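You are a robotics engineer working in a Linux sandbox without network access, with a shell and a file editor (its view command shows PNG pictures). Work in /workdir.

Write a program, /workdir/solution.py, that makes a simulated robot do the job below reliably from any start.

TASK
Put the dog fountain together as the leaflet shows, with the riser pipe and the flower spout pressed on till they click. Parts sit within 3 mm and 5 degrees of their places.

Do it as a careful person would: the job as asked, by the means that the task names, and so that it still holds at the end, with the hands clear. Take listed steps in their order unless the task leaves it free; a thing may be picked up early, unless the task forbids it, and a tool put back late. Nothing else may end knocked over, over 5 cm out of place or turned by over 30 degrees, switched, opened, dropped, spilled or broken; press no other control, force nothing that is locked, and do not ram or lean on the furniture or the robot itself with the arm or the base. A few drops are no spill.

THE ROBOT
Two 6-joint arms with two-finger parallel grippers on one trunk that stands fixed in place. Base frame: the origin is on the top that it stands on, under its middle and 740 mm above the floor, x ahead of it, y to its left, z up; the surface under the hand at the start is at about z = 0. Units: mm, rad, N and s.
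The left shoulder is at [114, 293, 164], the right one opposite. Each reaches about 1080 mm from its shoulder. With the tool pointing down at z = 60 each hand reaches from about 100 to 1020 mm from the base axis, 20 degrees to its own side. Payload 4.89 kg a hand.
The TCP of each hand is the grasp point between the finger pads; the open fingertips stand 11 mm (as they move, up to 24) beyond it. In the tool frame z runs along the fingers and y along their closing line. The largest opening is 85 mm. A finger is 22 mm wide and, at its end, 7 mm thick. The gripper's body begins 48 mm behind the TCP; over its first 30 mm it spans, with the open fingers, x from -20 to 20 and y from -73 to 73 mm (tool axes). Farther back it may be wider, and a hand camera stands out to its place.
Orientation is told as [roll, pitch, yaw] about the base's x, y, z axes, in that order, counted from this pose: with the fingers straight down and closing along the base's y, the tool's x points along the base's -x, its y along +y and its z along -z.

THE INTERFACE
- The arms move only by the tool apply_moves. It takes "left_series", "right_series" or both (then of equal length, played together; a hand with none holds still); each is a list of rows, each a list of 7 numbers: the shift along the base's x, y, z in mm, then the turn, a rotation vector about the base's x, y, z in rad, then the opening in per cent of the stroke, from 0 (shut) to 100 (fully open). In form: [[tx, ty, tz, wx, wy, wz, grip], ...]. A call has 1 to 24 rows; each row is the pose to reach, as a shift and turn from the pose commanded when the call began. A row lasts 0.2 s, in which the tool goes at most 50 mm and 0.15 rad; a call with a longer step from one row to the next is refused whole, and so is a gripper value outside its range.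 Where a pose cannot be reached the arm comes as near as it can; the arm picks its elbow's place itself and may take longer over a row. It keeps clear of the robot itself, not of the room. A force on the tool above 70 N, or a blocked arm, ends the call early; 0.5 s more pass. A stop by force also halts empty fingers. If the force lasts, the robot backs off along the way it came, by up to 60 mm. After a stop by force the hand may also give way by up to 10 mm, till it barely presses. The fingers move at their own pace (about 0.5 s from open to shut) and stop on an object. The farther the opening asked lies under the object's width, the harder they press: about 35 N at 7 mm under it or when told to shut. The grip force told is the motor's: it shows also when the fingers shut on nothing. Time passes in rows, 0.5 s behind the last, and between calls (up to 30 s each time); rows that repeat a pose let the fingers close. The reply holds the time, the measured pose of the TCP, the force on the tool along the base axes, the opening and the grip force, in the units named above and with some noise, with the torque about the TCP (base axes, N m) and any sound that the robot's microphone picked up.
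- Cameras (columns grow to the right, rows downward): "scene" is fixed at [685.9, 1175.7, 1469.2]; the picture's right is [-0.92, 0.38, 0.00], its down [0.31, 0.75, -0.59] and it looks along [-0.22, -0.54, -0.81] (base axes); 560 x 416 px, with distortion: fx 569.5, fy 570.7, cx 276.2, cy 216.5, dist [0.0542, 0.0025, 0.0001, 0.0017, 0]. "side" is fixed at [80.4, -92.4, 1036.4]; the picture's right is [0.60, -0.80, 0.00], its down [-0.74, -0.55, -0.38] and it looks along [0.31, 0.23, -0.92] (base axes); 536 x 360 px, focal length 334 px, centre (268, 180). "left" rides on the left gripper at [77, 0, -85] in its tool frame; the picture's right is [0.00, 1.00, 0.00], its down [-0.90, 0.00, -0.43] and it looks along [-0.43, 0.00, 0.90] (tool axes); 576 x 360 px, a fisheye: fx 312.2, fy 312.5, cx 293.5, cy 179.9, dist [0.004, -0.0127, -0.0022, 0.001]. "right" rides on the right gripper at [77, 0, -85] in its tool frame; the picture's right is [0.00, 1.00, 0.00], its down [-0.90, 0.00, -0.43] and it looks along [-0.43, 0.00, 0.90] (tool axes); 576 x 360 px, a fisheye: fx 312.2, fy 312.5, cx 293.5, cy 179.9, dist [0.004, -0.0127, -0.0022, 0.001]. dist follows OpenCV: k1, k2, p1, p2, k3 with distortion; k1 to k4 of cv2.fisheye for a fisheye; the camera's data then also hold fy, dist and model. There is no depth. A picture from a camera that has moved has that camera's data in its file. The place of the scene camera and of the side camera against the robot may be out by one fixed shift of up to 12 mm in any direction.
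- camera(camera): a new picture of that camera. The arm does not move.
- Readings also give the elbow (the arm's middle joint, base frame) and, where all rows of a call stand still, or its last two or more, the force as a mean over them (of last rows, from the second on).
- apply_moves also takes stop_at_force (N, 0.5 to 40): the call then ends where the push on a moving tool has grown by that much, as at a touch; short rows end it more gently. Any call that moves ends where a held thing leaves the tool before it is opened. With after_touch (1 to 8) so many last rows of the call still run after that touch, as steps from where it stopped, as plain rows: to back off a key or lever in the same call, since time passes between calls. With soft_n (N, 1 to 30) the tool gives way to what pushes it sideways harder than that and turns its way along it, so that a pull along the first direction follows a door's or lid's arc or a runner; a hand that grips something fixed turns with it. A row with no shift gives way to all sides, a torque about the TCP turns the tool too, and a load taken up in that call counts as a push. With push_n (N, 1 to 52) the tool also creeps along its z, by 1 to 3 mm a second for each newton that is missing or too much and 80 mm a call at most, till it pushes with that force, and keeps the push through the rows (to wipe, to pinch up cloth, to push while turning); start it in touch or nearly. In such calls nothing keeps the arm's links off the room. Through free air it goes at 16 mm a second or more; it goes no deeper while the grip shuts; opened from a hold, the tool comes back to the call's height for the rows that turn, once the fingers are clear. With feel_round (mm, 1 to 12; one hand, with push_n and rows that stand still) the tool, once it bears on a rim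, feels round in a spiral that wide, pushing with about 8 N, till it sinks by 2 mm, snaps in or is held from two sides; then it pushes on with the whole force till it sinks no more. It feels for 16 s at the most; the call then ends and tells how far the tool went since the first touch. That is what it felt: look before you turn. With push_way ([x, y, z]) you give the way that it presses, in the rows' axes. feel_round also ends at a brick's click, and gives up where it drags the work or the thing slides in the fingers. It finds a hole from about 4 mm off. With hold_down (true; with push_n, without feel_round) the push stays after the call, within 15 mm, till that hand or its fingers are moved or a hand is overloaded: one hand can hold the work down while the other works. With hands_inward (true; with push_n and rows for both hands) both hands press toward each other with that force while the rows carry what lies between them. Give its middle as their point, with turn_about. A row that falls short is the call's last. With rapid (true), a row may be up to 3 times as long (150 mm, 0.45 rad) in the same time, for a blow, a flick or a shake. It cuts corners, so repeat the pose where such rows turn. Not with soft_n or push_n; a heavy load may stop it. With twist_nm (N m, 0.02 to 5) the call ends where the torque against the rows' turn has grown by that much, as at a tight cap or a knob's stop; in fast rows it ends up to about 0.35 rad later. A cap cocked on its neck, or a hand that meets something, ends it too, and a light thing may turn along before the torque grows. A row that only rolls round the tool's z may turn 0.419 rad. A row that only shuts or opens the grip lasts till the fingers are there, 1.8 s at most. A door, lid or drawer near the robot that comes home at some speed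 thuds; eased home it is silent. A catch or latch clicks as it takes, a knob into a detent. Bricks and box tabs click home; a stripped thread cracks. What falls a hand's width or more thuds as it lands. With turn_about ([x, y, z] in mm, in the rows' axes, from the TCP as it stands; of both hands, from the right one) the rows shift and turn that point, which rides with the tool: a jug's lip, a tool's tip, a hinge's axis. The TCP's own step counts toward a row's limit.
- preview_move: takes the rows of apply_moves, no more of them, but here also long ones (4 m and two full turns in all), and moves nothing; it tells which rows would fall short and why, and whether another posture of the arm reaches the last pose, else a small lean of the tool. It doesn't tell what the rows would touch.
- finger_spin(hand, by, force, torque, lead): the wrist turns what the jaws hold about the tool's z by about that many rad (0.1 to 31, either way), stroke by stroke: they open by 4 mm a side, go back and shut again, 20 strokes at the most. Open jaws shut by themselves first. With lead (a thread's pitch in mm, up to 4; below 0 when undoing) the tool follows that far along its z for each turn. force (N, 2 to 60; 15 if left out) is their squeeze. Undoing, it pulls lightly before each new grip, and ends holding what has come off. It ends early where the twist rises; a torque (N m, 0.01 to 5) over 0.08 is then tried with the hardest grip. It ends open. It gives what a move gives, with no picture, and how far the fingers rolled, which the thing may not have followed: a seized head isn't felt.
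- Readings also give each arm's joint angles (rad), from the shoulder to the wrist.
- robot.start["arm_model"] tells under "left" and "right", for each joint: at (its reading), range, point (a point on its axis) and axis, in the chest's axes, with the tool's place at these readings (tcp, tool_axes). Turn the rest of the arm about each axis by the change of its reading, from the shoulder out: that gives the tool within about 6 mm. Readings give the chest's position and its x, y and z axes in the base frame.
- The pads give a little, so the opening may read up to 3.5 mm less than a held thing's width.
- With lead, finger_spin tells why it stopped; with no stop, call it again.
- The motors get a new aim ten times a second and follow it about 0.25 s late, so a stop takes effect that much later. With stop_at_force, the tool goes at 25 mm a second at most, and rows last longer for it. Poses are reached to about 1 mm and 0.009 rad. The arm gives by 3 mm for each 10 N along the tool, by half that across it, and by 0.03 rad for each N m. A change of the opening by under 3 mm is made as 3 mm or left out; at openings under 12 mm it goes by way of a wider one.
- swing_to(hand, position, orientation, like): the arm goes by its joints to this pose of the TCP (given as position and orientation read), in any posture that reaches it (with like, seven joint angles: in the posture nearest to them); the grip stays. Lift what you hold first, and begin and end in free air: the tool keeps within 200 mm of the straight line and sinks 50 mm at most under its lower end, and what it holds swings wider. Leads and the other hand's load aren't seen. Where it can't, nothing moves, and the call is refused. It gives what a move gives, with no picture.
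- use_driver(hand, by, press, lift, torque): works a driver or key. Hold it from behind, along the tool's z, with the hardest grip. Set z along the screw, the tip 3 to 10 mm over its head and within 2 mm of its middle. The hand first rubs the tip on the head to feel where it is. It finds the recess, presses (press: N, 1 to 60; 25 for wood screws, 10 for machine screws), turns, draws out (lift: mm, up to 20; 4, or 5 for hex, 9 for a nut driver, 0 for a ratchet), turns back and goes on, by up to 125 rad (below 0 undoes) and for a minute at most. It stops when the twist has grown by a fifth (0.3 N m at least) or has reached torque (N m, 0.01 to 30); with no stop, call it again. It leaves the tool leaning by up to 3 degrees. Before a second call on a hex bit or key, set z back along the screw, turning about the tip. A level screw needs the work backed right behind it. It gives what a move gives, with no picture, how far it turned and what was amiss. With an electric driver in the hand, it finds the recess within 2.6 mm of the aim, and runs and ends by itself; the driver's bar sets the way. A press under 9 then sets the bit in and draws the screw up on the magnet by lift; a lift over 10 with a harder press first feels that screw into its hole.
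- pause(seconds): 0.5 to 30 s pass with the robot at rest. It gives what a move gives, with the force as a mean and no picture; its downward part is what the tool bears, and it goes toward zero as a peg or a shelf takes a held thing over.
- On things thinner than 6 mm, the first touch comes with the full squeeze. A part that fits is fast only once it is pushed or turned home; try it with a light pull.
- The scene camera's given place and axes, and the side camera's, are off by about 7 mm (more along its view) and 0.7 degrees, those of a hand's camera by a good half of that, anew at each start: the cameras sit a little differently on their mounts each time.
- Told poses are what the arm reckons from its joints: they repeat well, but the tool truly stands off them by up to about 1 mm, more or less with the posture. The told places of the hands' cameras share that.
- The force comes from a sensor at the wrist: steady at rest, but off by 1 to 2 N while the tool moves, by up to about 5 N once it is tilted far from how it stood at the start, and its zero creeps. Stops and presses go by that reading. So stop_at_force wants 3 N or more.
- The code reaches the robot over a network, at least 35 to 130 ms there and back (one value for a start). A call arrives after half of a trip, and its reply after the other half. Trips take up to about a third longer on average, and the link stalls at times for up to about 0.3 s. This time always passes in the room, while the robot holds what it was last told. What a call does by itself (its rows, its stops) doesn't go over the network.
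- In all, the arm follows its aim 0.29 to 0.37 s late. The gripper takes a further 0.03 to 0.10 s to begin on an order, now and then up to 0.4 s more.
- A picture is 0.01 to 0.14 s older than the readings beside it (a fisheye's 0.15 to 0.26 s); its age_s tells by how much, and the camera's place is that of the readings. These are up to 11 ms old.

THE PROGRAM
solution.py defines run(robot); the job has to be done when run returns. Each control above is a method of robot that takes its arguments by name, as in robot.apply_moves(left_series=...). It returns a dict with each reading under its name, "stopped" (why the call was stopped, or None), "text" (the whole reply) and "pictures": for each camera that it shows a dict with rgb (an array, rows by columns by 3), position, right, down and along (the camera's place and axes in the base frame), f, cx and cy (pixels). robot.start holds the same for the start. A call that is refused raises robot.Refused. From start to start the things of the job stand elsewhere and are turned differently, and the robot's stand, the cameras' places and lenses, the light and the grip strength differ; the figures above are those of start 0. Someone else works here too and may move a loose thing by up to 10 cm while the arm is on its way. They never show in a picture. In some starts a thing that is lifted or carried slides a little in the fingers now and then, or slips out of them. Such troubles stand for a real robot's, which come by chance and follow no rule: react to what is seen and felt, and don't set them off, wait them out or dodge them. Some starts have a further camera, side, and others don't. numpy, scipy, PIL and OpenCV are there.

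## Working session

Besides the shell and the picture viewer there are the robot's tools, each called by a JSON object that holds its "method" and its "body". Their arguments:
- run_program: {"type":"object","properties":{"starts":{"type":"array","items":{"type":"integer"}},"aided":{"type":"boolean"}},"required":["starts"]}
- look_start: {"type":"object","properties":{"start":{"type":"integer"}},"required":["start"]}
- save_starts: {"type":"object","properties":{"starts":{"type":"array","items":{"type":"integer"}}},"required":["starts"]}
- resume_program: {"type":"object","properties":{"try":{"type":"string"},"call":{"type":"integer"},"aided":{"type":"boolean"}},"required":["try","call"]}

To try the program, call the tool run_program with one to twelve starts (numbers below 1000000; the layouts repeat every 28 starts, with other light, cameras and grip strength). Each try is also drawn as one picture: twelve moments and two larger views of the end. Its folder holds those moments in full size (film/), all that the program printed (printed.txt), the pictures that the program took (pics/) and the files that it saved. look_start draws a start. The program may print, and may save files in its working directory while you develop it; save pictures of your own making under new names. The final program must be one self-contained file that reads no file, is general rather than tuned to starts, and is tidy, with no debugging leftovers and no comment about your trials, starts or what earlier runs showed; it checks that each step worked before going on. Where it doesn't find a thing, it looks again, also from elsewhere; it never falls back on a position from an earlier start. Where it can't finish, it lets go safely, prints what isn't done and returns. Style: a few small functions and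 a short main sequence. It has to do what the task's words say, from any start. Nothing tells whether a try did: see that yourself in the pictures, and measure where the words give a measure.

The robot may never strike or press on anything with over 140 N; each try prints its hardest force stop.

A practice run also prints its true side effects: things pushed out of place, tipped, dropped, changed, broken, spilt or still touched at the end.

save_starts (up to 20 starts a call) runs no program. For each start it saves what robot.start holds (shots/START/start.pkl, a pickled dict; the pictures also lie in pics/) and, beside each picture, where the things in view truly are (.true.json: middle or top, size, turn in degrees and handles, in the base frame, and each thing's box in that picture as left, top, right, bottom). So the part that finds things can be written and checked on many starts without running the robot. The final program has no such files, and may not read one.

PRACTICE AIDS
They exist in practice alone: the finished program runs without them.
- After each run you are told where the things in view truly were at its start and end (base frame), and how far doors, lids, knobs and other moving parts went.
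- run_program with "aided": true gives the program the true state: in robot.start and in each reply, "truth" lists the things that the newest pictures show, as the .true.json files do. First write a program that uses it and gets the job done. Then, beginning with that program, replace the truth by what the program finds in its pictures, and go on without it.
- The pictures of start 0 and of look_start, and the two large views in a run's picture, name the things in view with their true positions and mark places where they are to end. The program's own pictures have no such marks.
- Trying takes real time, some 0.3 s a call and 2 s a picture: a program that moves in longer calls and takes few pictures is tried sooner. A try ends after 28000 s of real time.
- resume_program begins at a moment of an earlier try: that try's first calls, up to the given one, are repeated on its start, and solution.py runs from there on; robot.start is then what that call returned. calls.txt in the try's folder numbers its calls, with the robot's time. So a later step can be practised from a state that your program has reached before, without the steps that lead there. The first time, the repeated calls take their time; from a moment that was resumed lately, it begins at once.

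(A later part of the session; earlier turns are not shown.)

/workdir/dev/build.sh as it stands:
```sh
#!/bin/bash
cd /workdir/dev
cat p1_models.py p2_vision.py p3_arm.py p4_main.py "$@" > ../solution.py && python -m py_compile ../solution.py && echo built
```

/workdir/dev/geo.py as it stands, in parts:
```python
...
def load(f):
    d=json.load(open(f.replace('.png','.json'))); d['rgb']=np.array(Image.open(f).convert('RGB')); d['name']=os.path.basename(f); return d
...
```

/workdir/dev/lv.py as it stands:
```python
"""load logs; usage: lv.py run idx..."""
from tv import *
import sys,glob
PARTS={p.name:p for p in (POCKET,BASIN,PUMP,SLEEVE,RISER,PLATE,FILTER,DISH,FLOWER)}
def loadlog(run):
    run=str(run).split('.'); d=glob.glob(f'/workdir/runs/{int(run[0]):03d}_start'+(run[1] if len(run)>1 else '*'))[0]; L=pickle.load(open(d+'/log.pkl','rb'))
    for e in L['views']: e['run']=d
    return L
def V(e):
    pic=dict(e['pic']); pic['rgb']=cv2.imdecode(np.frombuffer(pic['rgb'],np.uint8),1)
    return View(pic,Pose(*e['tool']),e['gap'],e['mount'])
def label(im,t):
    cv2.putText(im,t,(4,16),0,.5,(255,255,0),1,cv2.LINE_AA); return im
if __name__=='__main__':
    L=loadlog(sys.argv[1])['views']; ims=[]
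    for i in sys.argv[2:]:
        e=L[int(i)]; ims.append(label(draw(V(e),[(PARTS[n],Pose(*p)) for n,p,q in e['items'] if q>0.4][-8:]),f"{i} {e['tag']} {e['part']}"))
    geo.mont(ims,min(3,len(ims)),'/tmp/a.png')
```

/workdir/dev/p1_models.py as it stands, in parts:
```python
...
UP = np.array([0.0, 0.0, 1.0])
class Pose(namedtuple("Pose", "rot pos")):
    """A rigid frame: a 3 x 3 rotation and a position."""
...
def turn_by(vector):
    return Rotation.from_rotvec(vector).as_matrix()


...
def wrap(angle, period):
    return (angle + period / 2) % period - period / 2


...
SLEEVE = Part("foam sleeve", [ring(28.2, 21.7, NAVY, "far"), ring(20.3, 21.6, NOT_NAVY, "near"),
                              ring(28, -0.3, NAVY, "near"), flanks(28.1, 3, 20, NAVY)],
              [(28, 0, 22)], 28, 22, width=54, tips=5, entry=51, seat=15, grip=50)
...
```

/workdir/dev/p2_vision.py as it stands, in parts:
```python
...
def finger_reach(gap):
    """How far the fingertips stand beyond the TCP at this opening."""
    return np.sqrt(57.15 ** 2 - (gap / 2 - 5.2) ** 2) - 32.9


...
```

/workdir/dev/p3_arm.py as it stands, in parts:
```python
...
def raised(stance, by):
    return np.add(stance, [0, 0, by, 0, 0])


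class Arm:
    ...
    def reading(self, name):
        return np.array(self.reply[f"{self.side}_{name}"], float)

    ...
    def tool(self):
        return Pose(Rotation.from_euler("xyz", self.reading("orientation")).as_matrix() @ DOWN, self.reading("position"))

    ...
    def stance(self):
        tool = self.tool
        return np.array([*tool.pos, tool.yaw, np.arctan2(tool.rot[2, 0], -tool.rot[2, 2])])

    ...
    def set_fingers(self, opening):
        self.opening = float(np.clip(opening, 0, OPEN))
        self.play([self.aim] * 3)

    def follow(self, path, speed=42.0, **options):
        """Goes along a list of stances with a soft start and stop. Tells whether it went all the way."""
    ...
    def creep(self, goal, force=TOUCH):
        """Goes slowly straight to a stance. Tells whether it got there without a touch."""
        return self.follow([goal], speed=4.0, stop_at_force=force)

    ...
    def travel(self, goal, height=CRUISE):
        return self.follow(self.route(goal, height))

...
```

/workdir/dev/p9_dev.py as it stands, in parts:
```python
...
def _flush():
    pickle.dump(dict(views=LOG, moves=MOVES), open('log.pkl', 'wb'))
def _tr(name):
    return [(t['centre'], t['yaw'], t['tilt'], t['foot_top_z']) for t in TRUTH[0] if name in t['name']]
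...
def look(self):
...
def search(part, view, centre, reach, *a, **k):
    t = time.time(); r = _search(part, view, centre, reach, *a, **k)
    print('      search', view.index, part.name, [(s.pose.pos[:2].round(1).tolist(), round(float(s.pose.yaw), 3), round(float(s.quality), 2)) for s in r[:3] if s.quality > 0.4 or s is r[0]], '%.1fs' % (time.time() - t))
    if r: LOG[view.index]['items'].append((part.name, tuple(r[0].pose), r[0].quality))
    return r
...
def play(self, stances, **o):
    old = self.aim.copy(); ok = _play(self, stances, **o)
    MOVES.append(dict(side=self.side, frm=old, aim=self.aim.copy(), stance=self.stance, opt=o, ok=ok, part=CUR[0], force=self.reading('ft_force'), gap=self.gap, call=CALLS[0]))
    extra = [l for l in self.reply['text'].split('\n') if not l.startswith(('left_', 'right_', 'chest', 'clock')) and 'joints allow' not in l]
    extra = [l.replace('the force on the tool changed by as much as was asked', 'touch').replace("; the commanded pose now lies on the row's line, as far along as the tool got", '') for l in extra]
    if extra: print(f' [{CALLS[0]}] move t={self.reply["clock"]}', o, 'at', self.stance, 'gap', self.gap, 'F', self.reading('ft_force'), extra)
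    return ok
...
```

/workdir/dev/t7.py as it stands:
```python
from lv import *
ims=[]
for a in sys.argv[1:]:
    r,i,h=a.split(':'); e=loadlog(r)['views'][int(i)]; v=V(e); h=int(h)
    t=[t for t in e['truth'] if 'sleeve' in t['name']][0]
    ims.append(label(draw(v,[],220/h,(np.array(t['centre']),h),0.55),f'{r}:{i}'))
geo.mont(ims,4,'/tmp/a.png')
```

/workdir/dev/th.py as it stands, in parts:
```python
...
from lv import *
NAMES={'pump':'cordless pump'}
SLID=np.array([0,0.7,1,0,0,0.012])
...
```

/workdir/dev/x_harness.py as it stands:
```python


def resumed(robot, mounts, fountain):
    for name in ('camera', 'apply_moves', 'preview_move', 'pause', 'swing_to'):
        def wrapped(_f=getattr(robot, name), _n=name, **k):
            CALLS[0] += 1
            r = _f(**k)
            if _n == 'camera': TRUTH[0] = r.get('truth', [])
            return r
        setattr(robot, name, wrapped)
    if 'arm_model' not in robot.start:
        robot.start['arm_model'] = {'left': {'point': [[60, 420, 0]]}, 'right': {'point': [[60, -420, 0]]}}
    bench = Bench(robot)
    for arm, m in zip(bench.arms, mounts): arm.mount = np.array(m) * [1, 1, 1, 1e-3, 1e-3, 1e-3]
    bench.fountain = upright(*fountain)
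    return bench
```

```bash
cd /workdir/dev; cat > slides.py <<'E'
from lv import *
NAMES={'pump':'cordless pump'}
import os
for d in sorted(sum([glob.glob(f'/workdir/runs/{int(a):03d}_*') for a in sys.argv[1:]],[])):
    if not os.path.exists(d+'/log.pkl'): continue
    L=pickle.load(open(d+'/log.pkl','rb'))['views']; base=None; out=''
    for k,e in enumerate(L):
        if not e['part']: continue
        P=PARTS[e['part']]; tool=Pose(*e['tool']); ts=[t for t in e['truth'] if t['name']==NAMES.get(P.name,P.name)]
        if not ts: continue
        t=min(ts,key=lambda t:np.linalg.norm(np.subtract(t['centre'],tool.pos))); ax=turn_by(tool.yaw*UP); h=ax.T@(t['centre']-tool.pos)
        if e['tag']=='pick_up': base=h; t0=t; y0=t['yaw']-np.degrees(tool.yaw); continue
        if abs(e['gap']-P.width)>6.5: base=None; continue
        if base is not None and (np.linalg.norm(h-base)>2.6 or t['tilt']>1):
            print(d[-11:],k,P.name,e['tag'],'shift',(h-base).round(1),'lean %.2f'%np.arctan2(tool.rot[2,0],-tool.rot[2,2]),'tilt',t['tilt'],'dyaw',round(wrap(t['yaw']-np.degrees(tool.yaw)-y0,360),1),'gap',e['gap']); base=h
E
python slides.py 9 10; awk '/===== foam/{f=1} /===== riser/{f=0} /last_seen/{f=0} f' ../runs/009_start3/printed.txt | cut -c1-220 | head -20
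```

```text
/009_start0 28 foam sleeve sight_fountain shift [ 0.3  0.4 -6.1] lean -0.00 tilt 0 dyaw -3.0 gap 53.5
/009_start0 67 drinking dish sight_fountain shift [-0.  -0.1 -6.5] lean 0.00 tilt 0 dyaw 2.0 gap 32.0
/009_start1 21 pump sight_fountain shift [-2.   0.1 -0.4] lean 0.26 tilt 8 dyaw 0.5 gap 39.6
/009_start1 22 pump put_in shift [-0.5 -0.5  0.6] lean 0.26 tilt 8 dyaw 0.5 gap 39.6
/009_start1 23 pump sight_fountain shift [ 0.7 -0.3  0.2] lean 0.26 tilt 8 dyaw 0.5 gap 39.6
/009_start1 24 pump put_in shift [-0.3  0.   0. ] lean 0.26 tilt 8 dyaw 0.5 gap 39.6
/009_start1 25 pump sight_fountain shift [-0.5  0.9 -0.5] lean 0.26 tilt 8 dyaw 0.5 gap 39.6
/009_start1 26 pump put_in shift [ 0.1 -0.1  0. ] lean 0.26 tilt 8 dyaw 0.5 gap 39.6
/009_start3 25 foam sleeve sight_fountain shift [ 193.9  377.6 -125.4] lean -0.00 tilt 0 dyaw 1.0 gap 52.9
/009_start3 26 foam sleeve put_in shift [ 0.4  0.8 64.5] lean -0.00 tilt 0 dyaw 1.0 gap 52.9
/009_start4 25 foam sleeve sight_fountain shift [-0.1 -0.4 -4.4] lean 0.00 tilt 0 dyaw 1.0 gap 53.7
/009_start5 21 pump sight_fountain shift [-1.7  0.6 -0.1] lean 0.35 tilt 6 dyaw 4.6 gap 39.6
/009_start5 22 pump put_in shift [0.8 0.1 0.3] lean 0.35 tilt 6 dyaw 4.6 gap 39.6
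/009_start5 23 pump sight_fountain shift [-0.7  0.1  0.1] lean 0.33 tilt 3 dyaw 5.1 gap 39.6
/009_start5 24 pump put_in shift [ 0.5 -0.5  0.7] lean 0.33 tilt 2 dyaw 5.1 gap 39.6
/009_start5 25 pump sight_fountain shift [ 2.7  0.2 -1.6] lean 0.10 tilt 11 dyaw 5.8 gap 39.6
/009_start5 26 pump put_in shift [ 0.2 -0.1  1.1] lean 0.10 tilt 11 dyaw 5.7 gap 39.6
/010_start1 25 foam sleeve lower_in shift [0.6 0.1 1.5] lean -0.00 tilt 4 dyaw 0.0 gap 55.2
010_start11 25 foam sleeve lower_in shift [0.5 0.3 3.8] lean 0.12 tilt 4 dyaw 0.6 gap 55.5
010_start11 39 carbon filter sight_fountain shift [ 0.5 -0.5 -5.1] lean 0.01 tilt 1 dyaw -0.5 gap 66.0
010_start11 55 drinking dish lower_in shift [ 0.2 -0.8 -7.1] lean 0.00 tilt 0 dyaw 9.1 gap 30.7
/010_start2 31 foam sleeve sight_fountain shift [ 1.   0.6 -2.7] lean 0.00 tilt 0 dyaw -0.0 gap 50.8
/010_start5 18 pump sight_fountain shift [ 0.4 -0.7 -4. ] lean 0.24 tilt 0 dyaw -2.4 gap 39.6
/010_start7 26 foam sleeve sight_fountain shift [ 0.   1.  -4.9] lean 0.00 tilt 0 dyaw -1.0 gap 51.5
/010_start9 37 foam sleeve sight_fountain shift [ 0.3 -0.4 -4.6] lean -0.00 tilt 0 dyaw 0.1 gap 50.8
===== foam sleeve
 [58] look 22 pick_up left t=111.6 at [451.5 508.   90.4  -0.   -0. ] gap 85.1 [([449.0, 507.0, 11.0], -83.0, 0, [0.0, 22.0])]
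      search 22 foam sleeve [([449.9, 506.4], -0.0, 0.99), ([449.3, 507.4], -0.0, 0.44)] 0.0s
 [61] look 23 pick_up left t=116.7 at [450.3 506.6  26.   -0.   -0. ] gap 70.3 [([449.0, 507.0, 11.0], -83.0, 0, [0.0, 22.0])]
      fit foam sleeve [449.66 506.47   0.  ] yaw -0.000 tilt 0.000 q 0.99 in hand [ 0.69 -0.21 26.  ] -0.002
 [62] move t=118.5 {} at [450.2 506.4  25.2  -0.   -0. ] gap 54.0 F [ 0.6 -0.2  0.1] ['stopped in row 3 (left hand): the held thing left the tool; the commanded pose is now the measured one']
 [63] look 24 pick_up left t=118.5 at [450.2 506.4  25.2  -0.   -0. ] gap 54.0 [([449.0, 507.0, 11.0], -81.0, 0, [0.0, 22.0])]
      fit foam sleeve [449.67 505.4    0.  ] yaw -0.000 tilt 0.000 q 0.91 in hand [ 0.57 -1.05 25.2 ] -0.002
 [66] look 25 sight_fountain left t=123.8 at [254.4 129.8 150.6  -0.   -0. ] gap 52.9 [([449.0, 507.0, 11.0], -80.0, 0, [0.0, 22.0])]
      search 25 basin [([254.0, 128.0], -0.0, 0.98)] 0.0s
 [68] look 26 put_in left t=125.5 at [254.  129.   86.1  -0.   -0. ] gap 52.9 [([449.0, 507.0, 11.0], -80.0, 0, [0.0, 22.0])]
      fit foam sleeve [253.41 128.37  62.77] yaw -0.000 tilt 0.006 q 0.05 in hand [ 0.63 -0.68 23.32] 0.004
      fit foam sleeve [253.68 127.91  67.55] yaw -0.000 tilt 0.100 q 0.09 in hand [ 0.35 -1.13 18.54] 0.098
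Not finished: the foam sleeve was lost.
```

```bash
cd /workdir/dev; grep -h mount ../runs/010_start{10,12,9,3}/printed.txt | cut -c1-110; cat > x1.py <<'E'


def run(robot):
    bench = resumed(robot, [[0]*6, [0]*6], (0, 0))
    arm = bench.arms[0]; CUR[0] = 'foam sleeve'
    try:
        arm.look()
        c = np.array(_tr('basin')[0][0][:2])
        for yaw in (0, np.pi / 2):
            arm.opening = 42
            tip = finger_reach(42)
            arm.follow([[*c, tip + 70, yaw, 0]])
            ok = arm.creep([*c, tip + 37, yaw, 0]); print('tamp', ok, arm.stance[2] - tip)
            arm.follow([[*c, tip + 80, yaw, 0]]); arm.look()
            if _tr('sleeve')[0][0][2] < 27: break
    finally:
        _flush()
E
./build.sh p9_dev.py x_harness.py x1.py
```

```text
   mount [ 6.69  3.85  6.15 -1.53 -6.32 -1.33] [308.48 129.46   0.  ] [0.85, 0.98, 0.97, 0.99, 0.88, 0.99, 0.9
   mount [ 0.81 -2.68  0.77  3.19  3.58 -6.56] [307.67 128.79   0.  ] [0.94, 0.99, 0.98, 0.99, 0.85, 1.0, 0.96
   mount [ 6.24  1.84 -1.25 -5.52 -4.29 -0.71] [288.76 145.49   0.  ] [0.82, 0.99, 0.97, 0.99, 0.87, 0.99, 0.9
   mount [ 0.4  -2.74 -1.7  -4.41  9.12 -9.29] [289.04 143.82   0.  ] [1.0, 1.0, 0.96, 0.97, 0.86, 1.0, 0.95] 
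   mount [-1.16 -2.86 -0.25 -9.99  4.13 -3.98] [282.88 139.67   0.  ] [0.82, 0.99, 0.96, 0.91, 0.92, 0.99, 0.9
   mount [ 0.18 -3.29 -0.9  -3.92  4.3   6.81] [280.93 139.43   0.  ] [0.95, 1.0, 1.0, 0.97, 0.89, 0.99, 0.99]
   mount [-0.28 -0.63 -3.61 -6.32  3.52 -2.68] [254.78 129.07   0.  ] [0.8, 0.99, 0.91, 0.79, 0.08, 0.07, 0.09
   mount [-0.52  1.4  -3.57  2.03  4.36  4.98] [171.84 158.81   0.  ] [0.89, 1.0, 0.95, 0.98, 0.89, 0.88, 0.93
   mount [-2.26 -2.66 -1.38 -4.75  4.78  4.8 ] [171.2  157.43   0.  ] [0.63, 0.98, 0.98, 0.98, 0.84, 0.99, 0.9
   mount [-2.01 -2.42 -1.4  -4.56  4.17  5.64] [171.31 157.66   0.  ] [0.96, 0.99, 0.97, 0.98, 0.86, 0.99, 0.9
built
```

{"method": "resume_program", "body": {"try": "010_start10", "call": 77, "aided": true}}

```text
start 10: the program ran to its end; ended at 140 s after 9 calls; force stops 0; side effects: none; picture: runs/013_start10/film.png
truly, at the start (base frame, mm): fountain basin middle [308.0, 129.0, 39.0], turned -90.0 degrees; cordless pump middle [190.0, 546.0, 21.0], turned -96.0 degrees; foam sleeve middle [385.0, 552.0, 11.0], turned -90.0 degrees; filter plate middle [260.0, 385.0, 11.0], turned -81.0 degrees; carbon filter middle [446.0, 346.0, 9.0], turned -10.0 degrees; carbon filter middle [466.0, 87.0, 9.0], turned 12.0 degrees; drinking dish middle [206.0, -97.0, 11.0], turned -91.0 degrees; riser pipe middle [318.0, -272.0, 33.0], turned -156.0 degrees; flower spout middle [434.0, -269.0, 17.0], turned -171.0 degrees; leaflet middle [643.0, 53.0, 133.0], turned -89.0 degrees
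truly, at the end (base frame, mm): fountain basin middle [308.0, 129.0, 39.0], turned -90.0 degrees; cordless pump middle [308.0, 128.0, 30.0], turned -146.0 degrees; foam sleeve middle [309.0, 125.0, 40.0], turned -86.0 degrees; filter plate middle [260.0, 385.0, 11.0], turned -81.0 degrees; carbon filter middle [446.0, 346.0, 9.0], turned -10.0 degrees; carbon filter middle [466.0, 87.0, 9.0], turned 12.0 degrees; drinking dish middle [206.0, -97.0, 11.0], turned -91.0 degrees; riser pipe middle [318.0, -272.0, 33.0], turned -156.0 degrees; flower spout middle [434.0, -269.0, 17.0], turned -171.0 degrees; leaflet middle [643.0, 53.0, 133.0], turned -89.0 degrees; clay flowerpot middle [675.0, -410.0, 44.0], turned 180.0 degrees
 [1] look 0 run left t=128.6 at [306.8  128.7   89.7    0.     0.01] gap 85.1 [([308.0, 126.0, 40.0], -86.0, 18, [20.0, 61.0])]
 [3] move t=132.2 {'stop_at_force': 6.0} at [308.7 129.7  71.8   0.    0. ] gap 41.9 F [-0.2  0.2  0.1] ['stopped in row 8 (left hand): touch']
tamp False 49.77748640129441
 [5] look 1 run left t=133.5 at [308.4 129.7 102.3   0.    0. ] gap 41.9 [([308.0, 125.0, 40.0], -86.0, 18, [20.0, 60.0])]
 [7] move t=139.0 {'stop_at_force': 6.0} at [308.5  128.8   76.6    1.57  -0.  ] gap 41.9 F [ 0.7 -0.1  2. ] ['stopped in row 7 (left hand): touch']
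tamp False 54.57748640129441
 [9] look 2 run left t=140.3 at [308.2  129.1  101.9    1.57  -0.  ] gap 41.9 [([309.0, 125.0, 40.0], -86.0, 19, [20.0, 59.0])]
```

{"method": "resume_program", "body": {"try": "010_start12", "call": 71, "aided": true}}

```text
start 12: the program ran to its end; ended at 143 s after 9 calls; force stops 0; side effects: none; picture: runs/014_start12/film.png
truly, at the start (base frame, mm): fountain basin middle [288.0, 145.0, 39.0], turned -87.0 degrees; cordless pump middle [268.0, 583.0, 21.0], turned -114.0 degrees; foam sleeve middle [464.0, 508.0, 11.0], turned -89.0 degrees; filter plate middle [289.0, 389.0, 11.0], turned -76.0 degrees; carbon filter middle [440.0, 285.0, 9.0], turned -15.0 degrees; carbon filter middle [485.0, -9.0, 9.0], turned 19.0 degrees; drinking dish middle [305.0, -99.0, 11.0], turned -89.0 degrees; riser pipe middle [284.0, -235.0, 33.0], turned -164.0 degrees; flower spout middle [413.0, -265.0, 17.0], turned 163.0 degrees; leaflet middle [658.0, 171.0, 133.0], turned -92.0 degrees; clay flowerpot middle [665.0, 730.0, 44.0], turned 180.0 degrees
truly, at the end (base frame, mm): fountain basin middle [288.0, 145.0, 39.0], turned -87.0 degrees; cordless pump middle [288.0, 144.0, 30.0], turned -149.0 degrees; foam sleeve middle [289.0, 141.0, 40.0], turned -87.0 degrees; filter plate middle [289.0, 389.0, 11.0], turned -76.0 degrees; carbon filter middle [440.0, 285.0, 9.0], turned -15.0 degrees; carbon filter middle [485.0, -9.0, 9.0], turned 19.0 degrees; drinking dish middle [305.0, -99.0, 11.0], turned -89.0 degrees; riser pipe middle [284.0, -235.0, 33.0], turned -164.0 degrees; flower spout middle [413.0, -265.0, 17.0], turned 163.0 degrees; leaflet middle [658.0, 171.0, 133.0], turned -92.0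 degrees; clay flowerpot middle [675.0, -410.0, 44.0], turned 180.0 degrees
 [1] look 0 run left t=130.7 at [289.8 143.7  89.3   0.    0. ] gap 85.2 [([289.0, 141.0, 40.0], -88.0, 17, [21.0, 59.0])]
 [3] move t=134.6 {'stop_at_force': 6.0} at [288.4 146.3  68.9   0.    0. ] gap 42.0 F [0.  1.4 0.1] ['stopped in row 9 (left hand): touch']
tamp False 46.87748640129442
 [5] look 1 run left t=135.9 at [287.8 145.7 102.3   0.    0. ] gap 42.0 [([289.0, 141.0, 40.0], -88.0, 17, [20.0, 59.0])]
 [7] move t=141.5 {'stop_at_force': 6.0} at [288.5  145.1   77.2    1.57   0.  ] gap 42.0 F [-0.4  0.5  1.2] ['stopped in row 7 (left hand): touch']
tamp False 55.177486401294416
 [9] look 2 run left t=142.8 at [287.8  145.6  102.1    1.57   0.  ] gap 42.0 [([289.0, 141.0, 40.0], -87.0, 17, [21.0, 59.0])]
```

```bash
cd /workdir/dev; cat > x1.py <<'E'


def run(robot):
    bench = resumed(robot, [[0.5, 0.47, -6.27, 1.25, -0.49, 0.28], [-0.63, 4.69, 8.29, -2.34, -2.39, -9.62]], (284.46, 142.12))
    arm = bench.arms[0]; CUR[0] = 'foam sleeve'
    try:
        arm.travel([362, 561, 90, 0, 0])
        pose = search(SLEEVE, arm.look(), (362, 561), 15)[0].pose
        arm.opening = 0
        g = np.array([*pose.pos[:2], 12 + finger_reach(15), 0, 0])
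        arm.follow([raised(g, 25)]); arm.creep(g); arm.look()
        for o in (12, 16, 20, 24, 28):
            arm.set_fingers(o); print('open', o, arm.gap, arm.reading('grasp_force'), arm.reading('ft_force'))
            if o - arm.gap > 3: break
        arm.look()
        arm.follow([raised(g, 88)]); arm.look()
        arm.travel([284.4, 142.1, g[2] + 125, 0, 0]); arm.look()
        arm.follow([[284.4, 142.1, g[2] + 55, 0, 0]]); arm.look()
        print(arm.creep([284.4, 142.1, g[2] + 26, 0, 0])); arm.look()
        arm.set_fingers(13); arm.look()
        arm.follow([raised(arm.aim, 50)]); arm.look()
    finally:
        _flush()
E
./build.sh p9_dev.py x_harness.py x1.py
```

```text
built
```

{"method": "resume_program", "body": {"try": "010_start4", "call": 60, "aided": true}}

```text
start 4: the program ran to its end; ended at 138 s after 23 calls; force stops 0; side effects: none; picture: runs/015_start4/film.png
truly, at the start (base frame, mm): fountain basin middle [284.0, 143.0, 39.0], turned -95.0 degrees; cordless pump middle [154.0, 560.0, 21.0], turned -112.0 degrees; foam sleeve middle [362.0, 561.0, 11.0], turned -80.0 degrees; filter plate middle [295.0, 385.0, 11.0], turned -70.0 degrees; carbon filter middle [452.0, 325.0, 9.0], turned 10.0 degrees; carbon filter middle [446.0, 83.0, 9.0], turned -18.0 degrees; drinking dish middle [273.0, -92.0, 11.0], turned -89.0 degrees; riser pipe middle [275.0, -251.0, 33.0], turned 149.0 degrees; flower spout middle [440.0, -269.0, 17.0], turned -169.0 degrees; leaflet middle [618.0, 110.0, 133.0], turned -83.0 degrees
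truly, at the end (base frame, mm): fountain basin middle [284.0, 143.0, 39.0], turned -95.0 degrees; cordless pump middle [285.0, 143.0, 30.0], turned -164.0 degrees; foam sleeve middle [362.0, 560.0, 11.0], turned -80.0 degrees; filter plate middle [295.0, 385.0, 11.0], turned -70.0 degrees; carbon filter middle [452.0, 325.0, 9.0], turned 10.0 degrees; carbon filter middle [446.0, 83.0, 9.0], turned -18.0 degrees; drinking dish middle [273.0, -92.0, 11.0], turned -89.0 degrees; riser pipe middle [275.0, -251.0, 33.0], turned 149.0 degrees; flower spout middle [440.0, -269.0, 17.0], turned -169.0 degrees; leaflet middle [618.0, 110.0, 133.0], turned -83.0 degrees; clay flowerpot middle [675.0, -410.0, 44.0], turned 180.0 degrees
 [2] look 0 run left t=113.2 at [362.4 561.   90.    0.    0. ] gap 85.3 [([362.0, 561.0, 11.0], -80.0, 0, [0.0, 22.0])]
      search 0 foam sleeve [([362.3, 559.9], -0.0, 0.99)] 0.1s
 [5] look 1 run left t=117.3 at [362.1 559.5  36.1   0.   -0. ] gap 0.0 [([362.0, 561.0, 11.0], -80.0, 0, [0.0, 22.0])]
open 12 11.9 0.0 [0.8 0.4 0.7]
open 16 15.6 0.0 [0.6 0.6 0.9]
open 20 19.7 0.0 [0.3 0.6 1.3]
open 24 24.1 0.1 [0.2 0.4 3.3]
open 28 27.2 0.1 [0.4 0.4 1.4]
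 [11] look 2 run left t=124.7 at [362.  559.5  36.6   0.   -0. ] gap 27.2 [([362.0, 560.0, 11.0], -80.0, 0, [0.0, 22.0])]
 [13] look 3 run left t=126.5 at [362.  559.8 123.5   0.   -0. ] gap 26.5 [([362.0, 560.0, 11.0], -80.0, 0, [0.0, 22.0])]
 [15] look 4 run left t=130.2 at [284.1 142.1 160.7   0.    0. ] gap 26.5 [([362.0, 560.0, 11.0], -80.0, 0, [0.0, 22.0])]
 [17] look 5 run left t=131.9 at [285.  141.8  90.9   0.    0. ] gap 26.5 [([362.0, 560.0, 11.0], -80.0, 0, [0.0, 22.0])]
True
 [19] look 6 run left t=134.7 at [284.7 142.5  62.6   0.   -0. ] gap 26.5 [([362.0, 560.0, 11.0], -80.0, 0, [0.0, 22.0])]
 [21] look 7 run left t=136.4 at [284.9 142.4  63.1   0.    0. ] gap 13.6 [([362.0, 560.0, 11.0], -80.0, 0, [0.0, 22.0])]
 [23] look 8 run left t=138.0 at [284.5 142.6 112.4   0.   -0. ] gap 13.6 [([362.0, 560.0, 11.0], -80.0, 0, [0.0, 22.0])]
```

```bash
cd /workdir/dev; python t7.py 15.4:1:130 15.4:2:130 15.4:3:130
```

```text
(no output)
```

View /tmp/a.png

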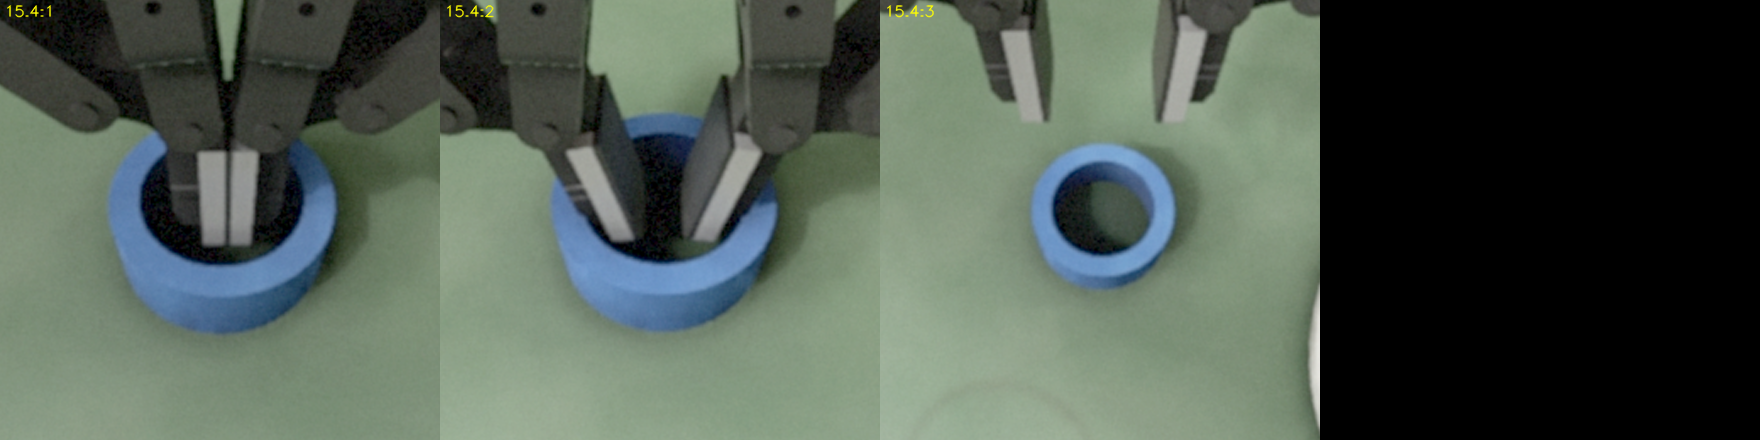

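```bash
cd /workdir/dev; cat > x1.py <<'E'


def run(robot):
    bench = resumed(robot, [[0.5, 0.47, -6.27, 1.25, -0.49, 0.28], [-0.63, 4.69, 8.29, -2.34, -2.39, -9.62]], (284.46, 142.12))
    arm = bench.arms[0]; CUR[0] = 'foam sleeve'; arm.opening = 50
    P = np.array([284.6, 142.4]); H = 24.8
    try:
        for dx, dy in ((0, 0), (0, 1.5), (0, -1.5), (1, 0), (-1, 0), (2, 0), (-2, 0), (1, 1), (0, 3)):
            print('TRIAL', dx, dy)
            at = np.array([P[0] + dx, P[1] + dy, H + 38, 0, 0])
            arm.follow([raised(at, 10)]); arm.follow([at], speed=8)
            arm.set_fingers(57)
            arm.look()
            arm.follow([at + [0, y, -z, 0, 0] for y, z in ((1.5, 2), (-1.5, 5), (2.5, 8), (-2.5, 11), (0, 14))], speed=1.5)
            arm.look()
            arm.set_fingers(70); arm.follow([[*P, H + 15, 0, 0]], speed=8); arm.look(); print('   RESULT', dx, dy, _tr('sleeve'), _tr('pump'))
            arm.set_fingers(50); print(arm.gap, arm.reading('grasp_force'))
            arm.follow([[*P, H + 55, 0, 0]], speed=10); arm.look(); print('   reset', _tr('pump'))
    finally:
        _flush()
E
./build.sh p9_dev.py x_harness.py x1.py
```

```text
built
```

{"method": "resume_program", "body": {"try": "010_start4", "call": 80, "aided": true}}

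```text
start 4: the program ran to its end; ended at 278 s after 108 calls; force stops 0; side effects: df foam is still touched; picture: runs/016_start4/film.png
truly, at the start (base frame, mm): fountain basin middle [284.0, 143.0, 39.0], turned -95.0 degrees; cordless pump middle [154.0, 560.0, 21.0], turned -112.0 degrees; foam sleeve middle [362.0, 561.0, 11.0], turned -80.0 degrees; filter plate middle [295.0, 385.0, 11.0], turned -70.0 degrees; carbon filter middle [452.0, 325.0, 9.0], turned 10.0 degrees; carbon filter middle [446.0, 83.0, 9.0], turned -18.0 degrees; drinking dish middle [273.0, -92.0, 11.0], turned -89.0 degrees; riser pipe middle [275.0, -251.0, 33.0], turned 149.0 degrees; flower spout middle [440.0, -269.0, 17.0], turned -169.0 degrees; leaflet middle [618.0, 110.0, 133.0], turned -83.0 degrees
truly, at the end (base frame, mm): fountain basin middle [284.0, 143.0, 39.0], turned -95.0 degrees; cordless pump middle [284.0, 143.0, 30.0], turned -163.0 degrees; foam sleeve middle [277.0, 143.0, 80.0], turned -77.0 degrees; filter plate middle [295.0, 385.0, 11.0], turned -70.0 degrees; carbon filter middle [452.0, 325.0, 9.0], turned 10.0 degrees; carbon filter middle [446.0, 83.0, 9.0], turned -18.0 degrees; drinking dish middle [273.0, -92.0, 11.0], turned -89.0 degrees; riser pipe middle [275.0, -251.0, 33.0], turned 149.0 degrees; flower spout middle [440.0, -269.0, 17.0], turned -169.0 degrees; leaflet middle [618.0, 110.0, 133.0], turned -83.0 degrees; clay flowerpot middle [675.0, -410.0, 44.0], turned 180.0 degrees
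[([284.0, 142.0, 26.0], -74.0, 0, [15.0, 37.0])]
   RESULT 2 0 [([284.0, 142.0, 26.0], -74.0, 0, [15.0, 37.0])] [([284.0, 143.0, 30.0], -165.0, 0, [9.0, 51.0])]
54.4 20.3
 [72] look 23 run left t=230.1 at [284.8  142.4   79.7   -0.01   0.  ] gap 54.4 [([284.0, 142.0, 67.0], -75.0, 1, [55.0, 78.0])]
   reset [([284.0, 143.0, 30.0], -165.0, 0, [9.0, 51.0])]
TRIAL -2 0
 [76] look 24 run left t=234.4 at [282.   142.1   62.8   -0.01   0.  ] gap 57.5 [([281.0, 142.0, 40.0], -76.0, 18, [21.0, 60.0])]
 [78] look 25 run left t=238.7 at [282.4  142.9   48.8   -0.01   0.  ] gap 57.5 [([281.0, 142.0, 40.0], -76.0, 18, [20.0, 60.0])]
 [81] look 26 run left t=241.8 at [284.4  142.    39.6   -0.01   0.  ] gap 70.4 [([281.0, 142.0, 40.0], -76.0, 18, [20.0, 60.0])]
   RESULT -2 0 [([281.0, 142.0, 40.0], -76.0, 18, [20.0, 60.0])] [([284.0, 143.0, 30.0], -165.0, 0, [9.0, 51.0])]
54.1 21.1
 [84] look 27 run left t=245.6 at [284.6  142.9   79.7   -0.01   0.  ] gap 54.1 [([281.0, 143.0, 80.0], -76.0, 18, [59.0, 101.0])]
   reset [([285.0, 143.0, 30.0], -164.0, 0, [9.0, 51.0])]
TRIAL 1 1
 [88] look 28 run left t=250.1 at [286.   143.    62.7   -0.01   0.  ] gap 57.1 [([281.0, 143.0, 40.0], -76.0, 20, [18.0, 62.0])]
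 [90] look 29 run left t=254.4 at [285.6  144.    48.9   -0.01   0.  ] gap 57.1 [([281.0, 143.0, 40.0], -76.0, 20, [18.0, 62.0])]
 [93] look 30 run left t=257.6 at [284.4  141.9   39.6   -0.01   0.  ] gap 70.0 [([281.0, 143.0, 40.0], -76.0, 20, [18.0, 62.0])]
   RESULT 1 1 [([281.0, 143.0, 40.0], -76.0, 20, [18.0, 62.0])] [([284.0, 143.0, 30.0], -165.0, 0, [9.0, 51.0])]
54.4 17.6
 [96] look 31 run left t=261.4 at [284.9  143.2   79.8   -0.01   0.  ] gap 54.4 [([281.0, 143.0, 80.0], -77.0, 20, [58.0, 103.0])]
   reset [([285.0, 143.0, 30.0], -164.0, 0, [9.0, 51.0])]
TRIAL 0 3
 [100] look 32 run left t=266.3 at [284.3  145.2   62.6   -0.01   0.  ] gap 57.1 [([278.0, 144.0, 41.0], -79.0, 31, [11.0, 70.0])]
 [102] look 33 run left t=270.6 at [284.8  145.    49.1   -0.01   0.  ] gap 57.1 [([276.0, 144.0, 40.0], -78.0, 36, [10.0, 70.0])]
 [105] look 34 run left t=273.8 at [284.1  143.    39.5   -0.01   0.  ] gap 70.4 [([276.0, 144.0, 40.0], -78.0, 36, [10.0, 70.0])]
   RESULT 0 3 [([276.0, 144.0, 40.0], -78.0, 36, [10.0, 70.0])] [([284.0, 144.0, 30.0], -164.0, 0, [9.0, 51.0])]
54.1 17.4
 [108] look 35 run left t=277.5 at [284.8  142.8   79.7   -0.01   0.  ] gap 54.1 [([277.0, 143.0, 80.0], -77.0, 36, [51.0, 110.0])]
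   reset [([284.0, 143.0, 30.0], -163.0, 0, [9.0, 51.0])]
```

```bash
cd /workdir/runs; cut -c1-200 $(ls -d 0*|tail -1)/printed.txt | sed 's/run left//; s/; the commanded.*//' | head -90
```

```text
TRIAL 0 0
 [4] look 0  t=141.4 at [284.4  142.3   62.6   -0.01   0.  ] gap 56.8 [([285.0, 143.0, 26.0], -71.0, 0, [15.0, 37.0])]
 [6] look 1  t=145.7 at [284.9  142.1   49.2   -0.01   0.  ] gap 56.8 [([285.0, 142.0, 26.0], -71.0, 0, [15.0, 37.0])]
 [9] look 2  t=148.9 at [283.6  142.3   40.    -0.01   0.  ] gap 69.7 [([285.0, 142.0, 26.0], -71.0, 0, [15.0, 37.0])]
   RESULT 0 0 [([285.0, 142.0, 26.0], -71.0, 0, [15.0, 37.0])] [([285.0, 142.0, 30.0], -164.0, 0, [9.0, 51.0])]
54.7 25.9
 [12] look 3  t=152.4 at [284.5  142.9   79.9   -0.01   0.  ] gap 54.7 [([286.0, 143.0, 66.0], -72.0, 0, [55.0, 77.0])]
   reset [([285.0, 143.0, 30.0], -164.0, 0, [9.0, 51.0])]
TRIAL 0 1.5
 [16] look 4  t=156.8 at [284.7  143.9   62.2   -0.01   0.  ] gap 56.8 [([285.0, 142.0, 26.0], -75.0, 0, [15.0, 37.0])]
 [18] look 5  t=161.0 at [284.8  144.6   49.    -0.01   0.  ] gap 56.8 [([285.0, 143.0, 26.0], -75.0, 0, [15.0, 37.0])]
 [21] look 6  t=164.2 at [284.5  142.4   39.5   -0.01   0.  ] gap 70.0 [([285.0, 143.0, 26.0], -75.0, 0, [15.0, 37.0])]
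   RESULT 0 1.5 [([285.0, 143.0, 26.0], -75.0, 0, [15.0, 37.0])] [([285.0, 143.0, 30.0], -164.0, 0, [9.0, 51.0])]
54.1 21.3
 [24] look 7  t=168.0 at [284.3  142.7   80.    -0.01   0.  ] gap 54.1 [([285.0, 142.0, 67.0], -75.0, 0, [56.0, 78.0])]
   reset [([285.0, 143.0, 30.0], -164.0, 0, [9.0, 51.0])]
TRIAL 0 -1.5
 [28] look 8  t=172.3 at [284.9  140.8   63.4   -0.01   0.  ] gap 57.5 [([285.0, 142.0, 37.0], -74.0, 9, [21.0, 52.0])]
 [30] look 9  t=176.6 at [284.5  140.5   48.8   -0.01   0.  ] gap 57.5 [([285.0, 142.0, 26.0], -76.0, 0, [15.0, 37.0])]
 [33] look 10  t=180.1 at [284.3  142.9   39.5   -0.01   0.  ] gap 70.4 [([285.0, 142.0, 26.0], -76.0, 0, [15.0, 37.0])]
   RESULT 0 -1.5 [([285.0, 142.0, 26.0], -76.0, 0, [15.0, 37.0])] [([285.0, 142.0, 30.0], -165.0, 0, [9.0, 51.0])]
54.1 21.6
 [36] look 11  t=183.9 at [284.8  142.8   80.2   -0.01   0.  ] gap 54.1 [([285.0, 143.0, 67.0], -76.0, 1, [56.0, 79.0])]
   reset [([285.0, 142.0, 30.0], -165.0, 0, [9.0, 51.0])]
TRIAL 1 0
 [40] look 12  t=188.2 at [285.4  142.3   62.4   -0.01   0.  ] gap 57.5 [([284.0, 142.0, 26.0], -75.0, 0, [15.0, 37.0])]
 [42] look 13  t=192.5 at [286.1  142.1   49.    -0.01   0.  ] gap 57.5 [([284.0, 142.0, 26.0], -75.0, 0, [15.0, 37.0])]
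 [45] look 14  t=195.7 at [284.2  142.8   40.2   -0.01   0.  ] gap 70.4 [([284.0, 142.0, 26.0], -75.0, 0, [15.0, 37.0])]
   RESULT 1 0 [([284.0, 142.0, 26.0], -75.0, 0, [15.0, 37.0])] [([285.0, 142.0, 30.0], -165.0, 0, [9.0, 51.0])]
54.1 21.2
 [48] look 15  t=199.2 at [284.8  142.8   79.8   -0.01   0.  ] gap 54.1 [([285.0, 143.0, 66.0], -75.0, 1, [54.0, 78.0])]
   reset [([284.0, 143.0, 30.0], -165.0, 0, [9.0, 51.0])]
TRIAL -1 0
 [52] look 16  t=203.6 at [283.6  142.1   62.1   -0.01   0.  ] gap 57.5 [([285.0, 142.0, 26.0], -77.0, 0, [15.0, 37.0])]
 [54] look 17  t=207.8 at [283.8  142.    48.8   -0.01   0.  ] gap 57.5 [([285.0, 142.0, 26.0], -77.0, 0, [15.0, 37.0])]
 [57] look 18  t=211.0 at [285.1  142.5   39.9   -0.01   0.  ] gap 70.4 [([285.0, 142.0, 26.0], -77.0, 0, [15.0, 37.0])]
   RESULT -1 0 [([285.0, 142.0, 26.0], -77.0, 0, [15.0, 37.0])] [([284.0, 143.0, 30.0], -165.0, 0, [9.0, 51.0])]
54.4 21.0
 [60] look 19  t=214.6 at [284.2  142.9   80.1   -0.01   0.  ] gap 54.4 [([284.0, 143.0, 66.0], -76.0, 0, [55.0, 77.0])]
   reset [([284.0, 143.0, 30.0], -165.0, 0, [9.0, 51.0])]
TRIAL 2 0
 [64] look 20  t=218.9 at [286.4  142.4   62.9   -0.01   0.  ] gap 57.5 [([284.0, 142.0, 26.0], -74.0, 0, [15.0, 37.0])]
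 [66] look 21  t=223.1 at [286.5  142.4   48.8   -0.01   0.  ] gap 57.5 [([284.0, 142.0, 26.0], -74.0, 0, [15.0, 37.0])]
 [69] look 22  t=226.3 at [284.5  143.2   39.7   -0.01   0.  ] gap 70.4 [([284.0, 142.0, 26.0], -74.0, 0, [15.0, 37.0])]
   RESULT 2 0 [([284.0, 142.0, 26.0], -74.0, 0, [15.0, 37.0])] [([284.0, 143.0, 30.0], -165.0, 0, [9.0, 51.0])]
54.4 20.3
 [72] look 23  t=230.1 at [284.8  142.4   79.7   -0.01   0.  ] gap 54.4 [([284.0, 142.0, 67.0], -75.0, 1, [55.0, 78.0])]
   reset [([284.0, 143.0, 30.0], -165.0, 0, [9.0, 51.0])]
TRIAL -2 0
 [76] look 24  t=234.4 at [282.   142.1   62.8   -0.01   0.  ] gap 57.5 [([281.0, 142.0, 40.0], -76.0, 18, [21.0, 60.0])]
 [78] look 25  t=238.7 at [282.4  142.9   48.8   -0.01   0.  ] gap 57.5 [([281.0, 142.0, 40.0], -76.0, 18, [20.0, 60.0])]
 [81] look 26  t=241.8 at [284.4  142.    39.6   -0.01   0.  ] gap 70.4 [([281.0, 142.0, 40.0], -76.0, 18, [20.0, 60.0])]
   RESULT -2 0 [([281.0, 142.0, 40.0], -76.0, 18, [20.0, 60.0])] [([284.0, 143.0, 30.0], -165.0, 0, [9.0, 51.0])]
54.1 21.1
 [84] look 27  t=245.6 at [284.6  142.9   79.7   -0.01   0.  ] gap 54.1 [([281.0, 143.0, 80.0], -76.0, 18, [59.0, 101.0])]
   reset [([285.0, 143.0, 30.0], -164.0, 0, [9.0, 51.0])]
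TRIAL 1 1
 [88] look 28  t=250.1 at [286.   143.    62.7   -0.01   0.  ] gap 57.1 [([281.0, 143.0, 40.0], -76.0, 20, [18.0, 62.0])]
 [90] look 29  t=254.4 at [285.6  144.    48.9   -0.01   0.  ] gap 57.1 [([281.0, 143.0, 40.0], -76.0, 20, [18.0, 62.0])]
 [93] look 30  t=257.6 at [284.4  141.9   39.6   -0.01   0.  ] gap 70.0 [([281.0, 143.0, 40.0], -76.0, 20, [18.0, 62.0])]
   RESULT 1 1 [([281.0, 143.0, 40.0], -76.0, 20, [18.0, 62.0])] [([284.0, 143.0, 30.0], -165.0, 0, [9.0, 51.0])]
54.4 17.6
 [96] look 31  t=261.4 at [284.9  143.2   79.8   -0.01   0.  ] gap 54.4 [([281.0, 143.0, 80.0], -77.0, 20, [58.0, 103.0])]
   reset [([285.0, 143.0, 30.0], -164.0, 0, [9.0, 51.0])]
TRIAL 0 3
 [100] look 32  t=266.3 at [284.3  145.2   62.6   -0.01   0.  ] gap 57.1 [([278.0, 144.0, 41.0], -79.0, 31, [11.0, 70.0])]
 [102] look 33  t=270.6 at [284.8  145.    49.1   -0.01   0.  ] gap 57.1 [([276.0, 144.0, 40.0], -78.0, 36, [10.0, 70.0])]
 [105] look 34  t=273.8 at [284.1  143.    39.5   -0.01   0.  ] gap 70.4 [([276.0, 144.0, 40.0], -78.0, 36, [10.0, 70.0])]
   RESULT 0 3 [([276.0, 144.0, 40.0], -78.0, 36, [10.0, 70.0])] [([284.0, 144.0, 30.0], -164.0, 0, [9.0, 51.0])]
54.1 17.4
 [108] look 35  t=277.5 at [284.8  142.8   79.7   -0.01   0.  ] gap 54.1 [([277.0, 143.0, 80.0], -77.0, 36, [51.0, 110.0])]
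   reset [([284.0, 143.0, 30.0], -163.0, 0, [9.0, 51.0])]
```

```bash
cd /workdir/dev; cat > x1.py <<'E'


def run(robot):
    bench = resumed(robot, [[0.5, 0.47, -6.27, 1.25, -0.49, 0.28], [-0.63, 4.69, 8.29, -2.34, -2.39, -9.62]], (284.46, 142.12))
    arm = bench.arms[0]; CUR[0] = 'foam sleeve'
    c = np.array([362., 561.]); out = []
    try:
        arm.travel([*c, 90, 0, 0])
        for k, o in enumerate((52, 52, 52, 49, 49, 49, 46, 46, 46, 43, 43, 43, 36, 36, 36)):
            yaw = (k * 0.37) % 0.52
            arm.opening = 68; arm.follow([[*c, 90, yaw, 0]])
            p0 = search(SLEEVE, arm.look(), c, 15)[0].pose; y0 = _tr('sleeve')[0][1]
            g = np.array([*p0.pos[:2], 25, yaw, 0]); arm.follow([raised(g, 10)]); arm.follow([g], speed=8)
            arm.opening = o; n = 0
            while not arm.play([g] * 3) and n < 5: n += 1
            f = arm.reading('grasp_force'); gap = arm.gap
            a = arm.follow([raised(g, 88)]); b = arm.follow([g + [60, 0, 125, 0, 0], raised(g, 40)]); arm.look(); t = _tr('sleeve')[0]
            slide = arm.stance[2] - 25 - (t[0][2] - 11)
            arm.follow([raised(g, 1 + max(0, min(slide, 10)))], speed=10); arm.set_fingers(57); arm.set_fingers(68); arm.follow([raised(g, 65)])
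            p1 = search(SLEEVE, arm.look(), c, 15)[0].pose; c = p1.pos[:2]
            out.append(f'open {o} cuts {n} gap {gap} F {f} ok {a} {b} slide {slide:.1f} tilt {t[2]} dyaw {t[1] - y0} shift {turn_by(yaw * UP).T @ (p1.pos - p0.pos)}')
    finally:
        print('\n'.join(out))
        _flush()
E
./build.sh p9_dev.py x_harness.py x1.py
```

```text
built
```

{"method": "resume_program", "body": {"try": "010_start4", "call": 60, "aided": true}}

```text
start 4: the program ran to its end; ended at 375 s after 198 calls; force stops 0; side effects: none; picture: runs/017_start4/film.png
truly, at the start (base frame, mm): fountain basin middle [284.0, 143.0, 39.0], turned -95.0 degrees; cordless pump middle [154.0, 560.0, 21.0], turned -112.0 degrees; foam sleeve middle [362.0, 561.0, 11.0], turned -80.0 degrees; filter plate middle [295.0, 385.0, 11.0], turned -70.0 degrees; carbon filter middle [452.0, 325.0, 9.0], turned 10.0 degrees; carbon filter middle [446.0, 83.0, 9.0], turned -18.0 degrees; drinking dish middle [273.0, -92.0, 11.0], turned -89.0 degrees; riser pipe middle [275.0, -251.0, 33.0], turned 149.0 degrees; flower spout middle [440.0, -269.0, 17.0], turned -169.0 degrees; leaflet middle [618.0, 110.0, 133.0], turned -83.0 degrees
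truly, at the end (base frame, mm): fountain basin middle [284.0, 143.0, 39.0], turned -95.0 degrees; cordless pump middle [285.0, 143.0, 30.0], turned -164.0 degrees; foam sleeve middle [367.0, 545.0, 11.0], turned -77.0 degrees; filter plate middle [295.0, 385.0, 11.0], turned -70.0 degrees; carbon filter middle [452.0, 325.0, 9.0], turned 10.0 degrees; carbon filter middle [446.0, 83.0, 9.0], turned -18.0 degrees; drinking dish middle [273.0, -92.0, 11.0], turned -89.0 degrees; riser pipe middle [275.0, -251.0, 33.0], turned 149.0 degrees; flower spout middle [440.0, -269.0, 17.0], turned -169.0 degrees; clay flowerpot middle [665.0, 730.0, 44.0], turned 180.0 degrees; clay flowerpot middle [675.0, -410.0, 44.0], turned 180.0 degrees
 foam sleeve [([366.5, 545.9], -0.0, 0.99)] 0.0s
 [174] look 39 run left t=341.0 at [366.4  546.3   90.2    0.13   0.  ] gap 68.0 [([366.0, 547.0, 11.0], -81.0, 0, [0.0, 22.0])]
      search 39 foam sleeve [([366.7, 546.2], -0.0, 1.0)] 0.0s
 [180] look 40 run left t=350.2 at [366.7  545.8   64.7    0.13   0.  ] gap 38.1 [([366.0, 546.0, 50.0], -81.0, 0, [39.0, 62.0])]
 [185] look 41 run left t=356.9 at [366.6  546.    89.6    0.13   0.  ] gap 68.3 [([366.0, 546.0, 11.0], -81.0, 0, [0.0, 22.0])]
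      search 41 foam sleeve [([366.8, 544.8], -0.0, 0.99)] 0.0s
 [187] look 42 run left t=358.8 at [367.2 545.   89.4   0.5   0. ] gap 68.3 [([366.0, 546.0, 11.0], -81.0, 0, [0.0, 22.0])]
      search 42 foam sleeve [([366.9, 544.8], -0.0, 0.98)] 0.0s
 [193] look 43 run left t=368.0 at [366.9 544.7  65.    0.5   0. ] gap 37.7 [([366.0, 545.0, 51.0], -77.0, 0, [40.0, 62.0])]
 [198] look 44 run left t=374.7 at [366.7 544.4  90.1   0.5   0. ] gap 68.3 [([367.0, 545.0, 11.0], -77.0, 0, [0.0, 22.0])]
      search 44 foam sleeve [([367.3, 543.4], -0.0, 0.99)] 0.0s
open 52 cuts 1 gap 53.0 F 1.4 ok True True slide 2.4 tilt 0 dyaw 3.0 shift [-0.41 -1.04  0.  ]
open 52 cuts 0 gap 52.4 F 1.5 ok True True slide 0.0 tilt 0 dyaw -1.0 shift [ 0.09 -1.26  0.  ]
open 52 cuts 1 gap 52.7 F 1.6 ok True True slide 0.1 tilt 0 dyaw 0.0 shift [-0.14 -1.33  0.  ]
open 49 cuts 0 gap 48.3 F 2.3 ok True True slide 0.3 tilt 0 dyaw 2.0 shift [-0.69 -1.34  0.  ]
open 49 cuts 0 gap 47.6 F 1.7 ok True True slide 0.5 tilt 0 dyaw -3.0 shift [-0.4  -1.46  0.  ]
open 49 cuts 0 gap 48.3 F 2.3 ok True True slide -0.2 tilt 0 dyaw -1.0 shift [-0.36 -1.17  0.  ]
open 46 cuts 1 gap 45.6 F 3.2 ok True True slide 0.3 tilt 0 dyaw 2.0 shift [-0.34 -1.    0.  ]
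open 46 cuts 0 gap 45.9 F 2.4 ok True True slide 0.4 tilt 0 dyaw 0.0 shift [-0.56 -1.33  0.  ]
open 46 cuts 0 gap 46.2 F 2.9 ok True True slide 0.1 tilt 0 dyaw -1.0 shift [ 0.47 -1.58  0.  ]
open 43 cuts 0 gap 43.5 F 4.8 ok True True slide 0.1 tilt 0 dyaw 0.0 shift [ 0.38 -1.11  0.  ]
open 43 cuts 0 gap 44.5 F 4.3 ok True True slide 0.5 tilt 0 dyaw 3.0 shift [ 0.57 -1.18  0.  ]
open 43 cuts 0 gap 43.9 F 4.1 ok True True slide 1.0 tilt 0 dyaw -3.0 shift [ 0.57 -0.7   0.  ]
open 36 cuts 0 gap 38.4 F 9.8 ok True True slide -0.4 tilt 0 dyaw -2.0 shift [-0.37 -1.5   0.  ]
open 36 cuts 0 gap 38.4 F 11.2 ok True True slide 0.7 tilt 0 dyaw 0.0 shift [-0.06 -1.35  0.  ]
open 36 cuts 0 gap 37.7 F 10.1 ok True True slide 0.0 tilt 0 dyaw 4.0 shift [-0.38 -1.45  0.  ]
```

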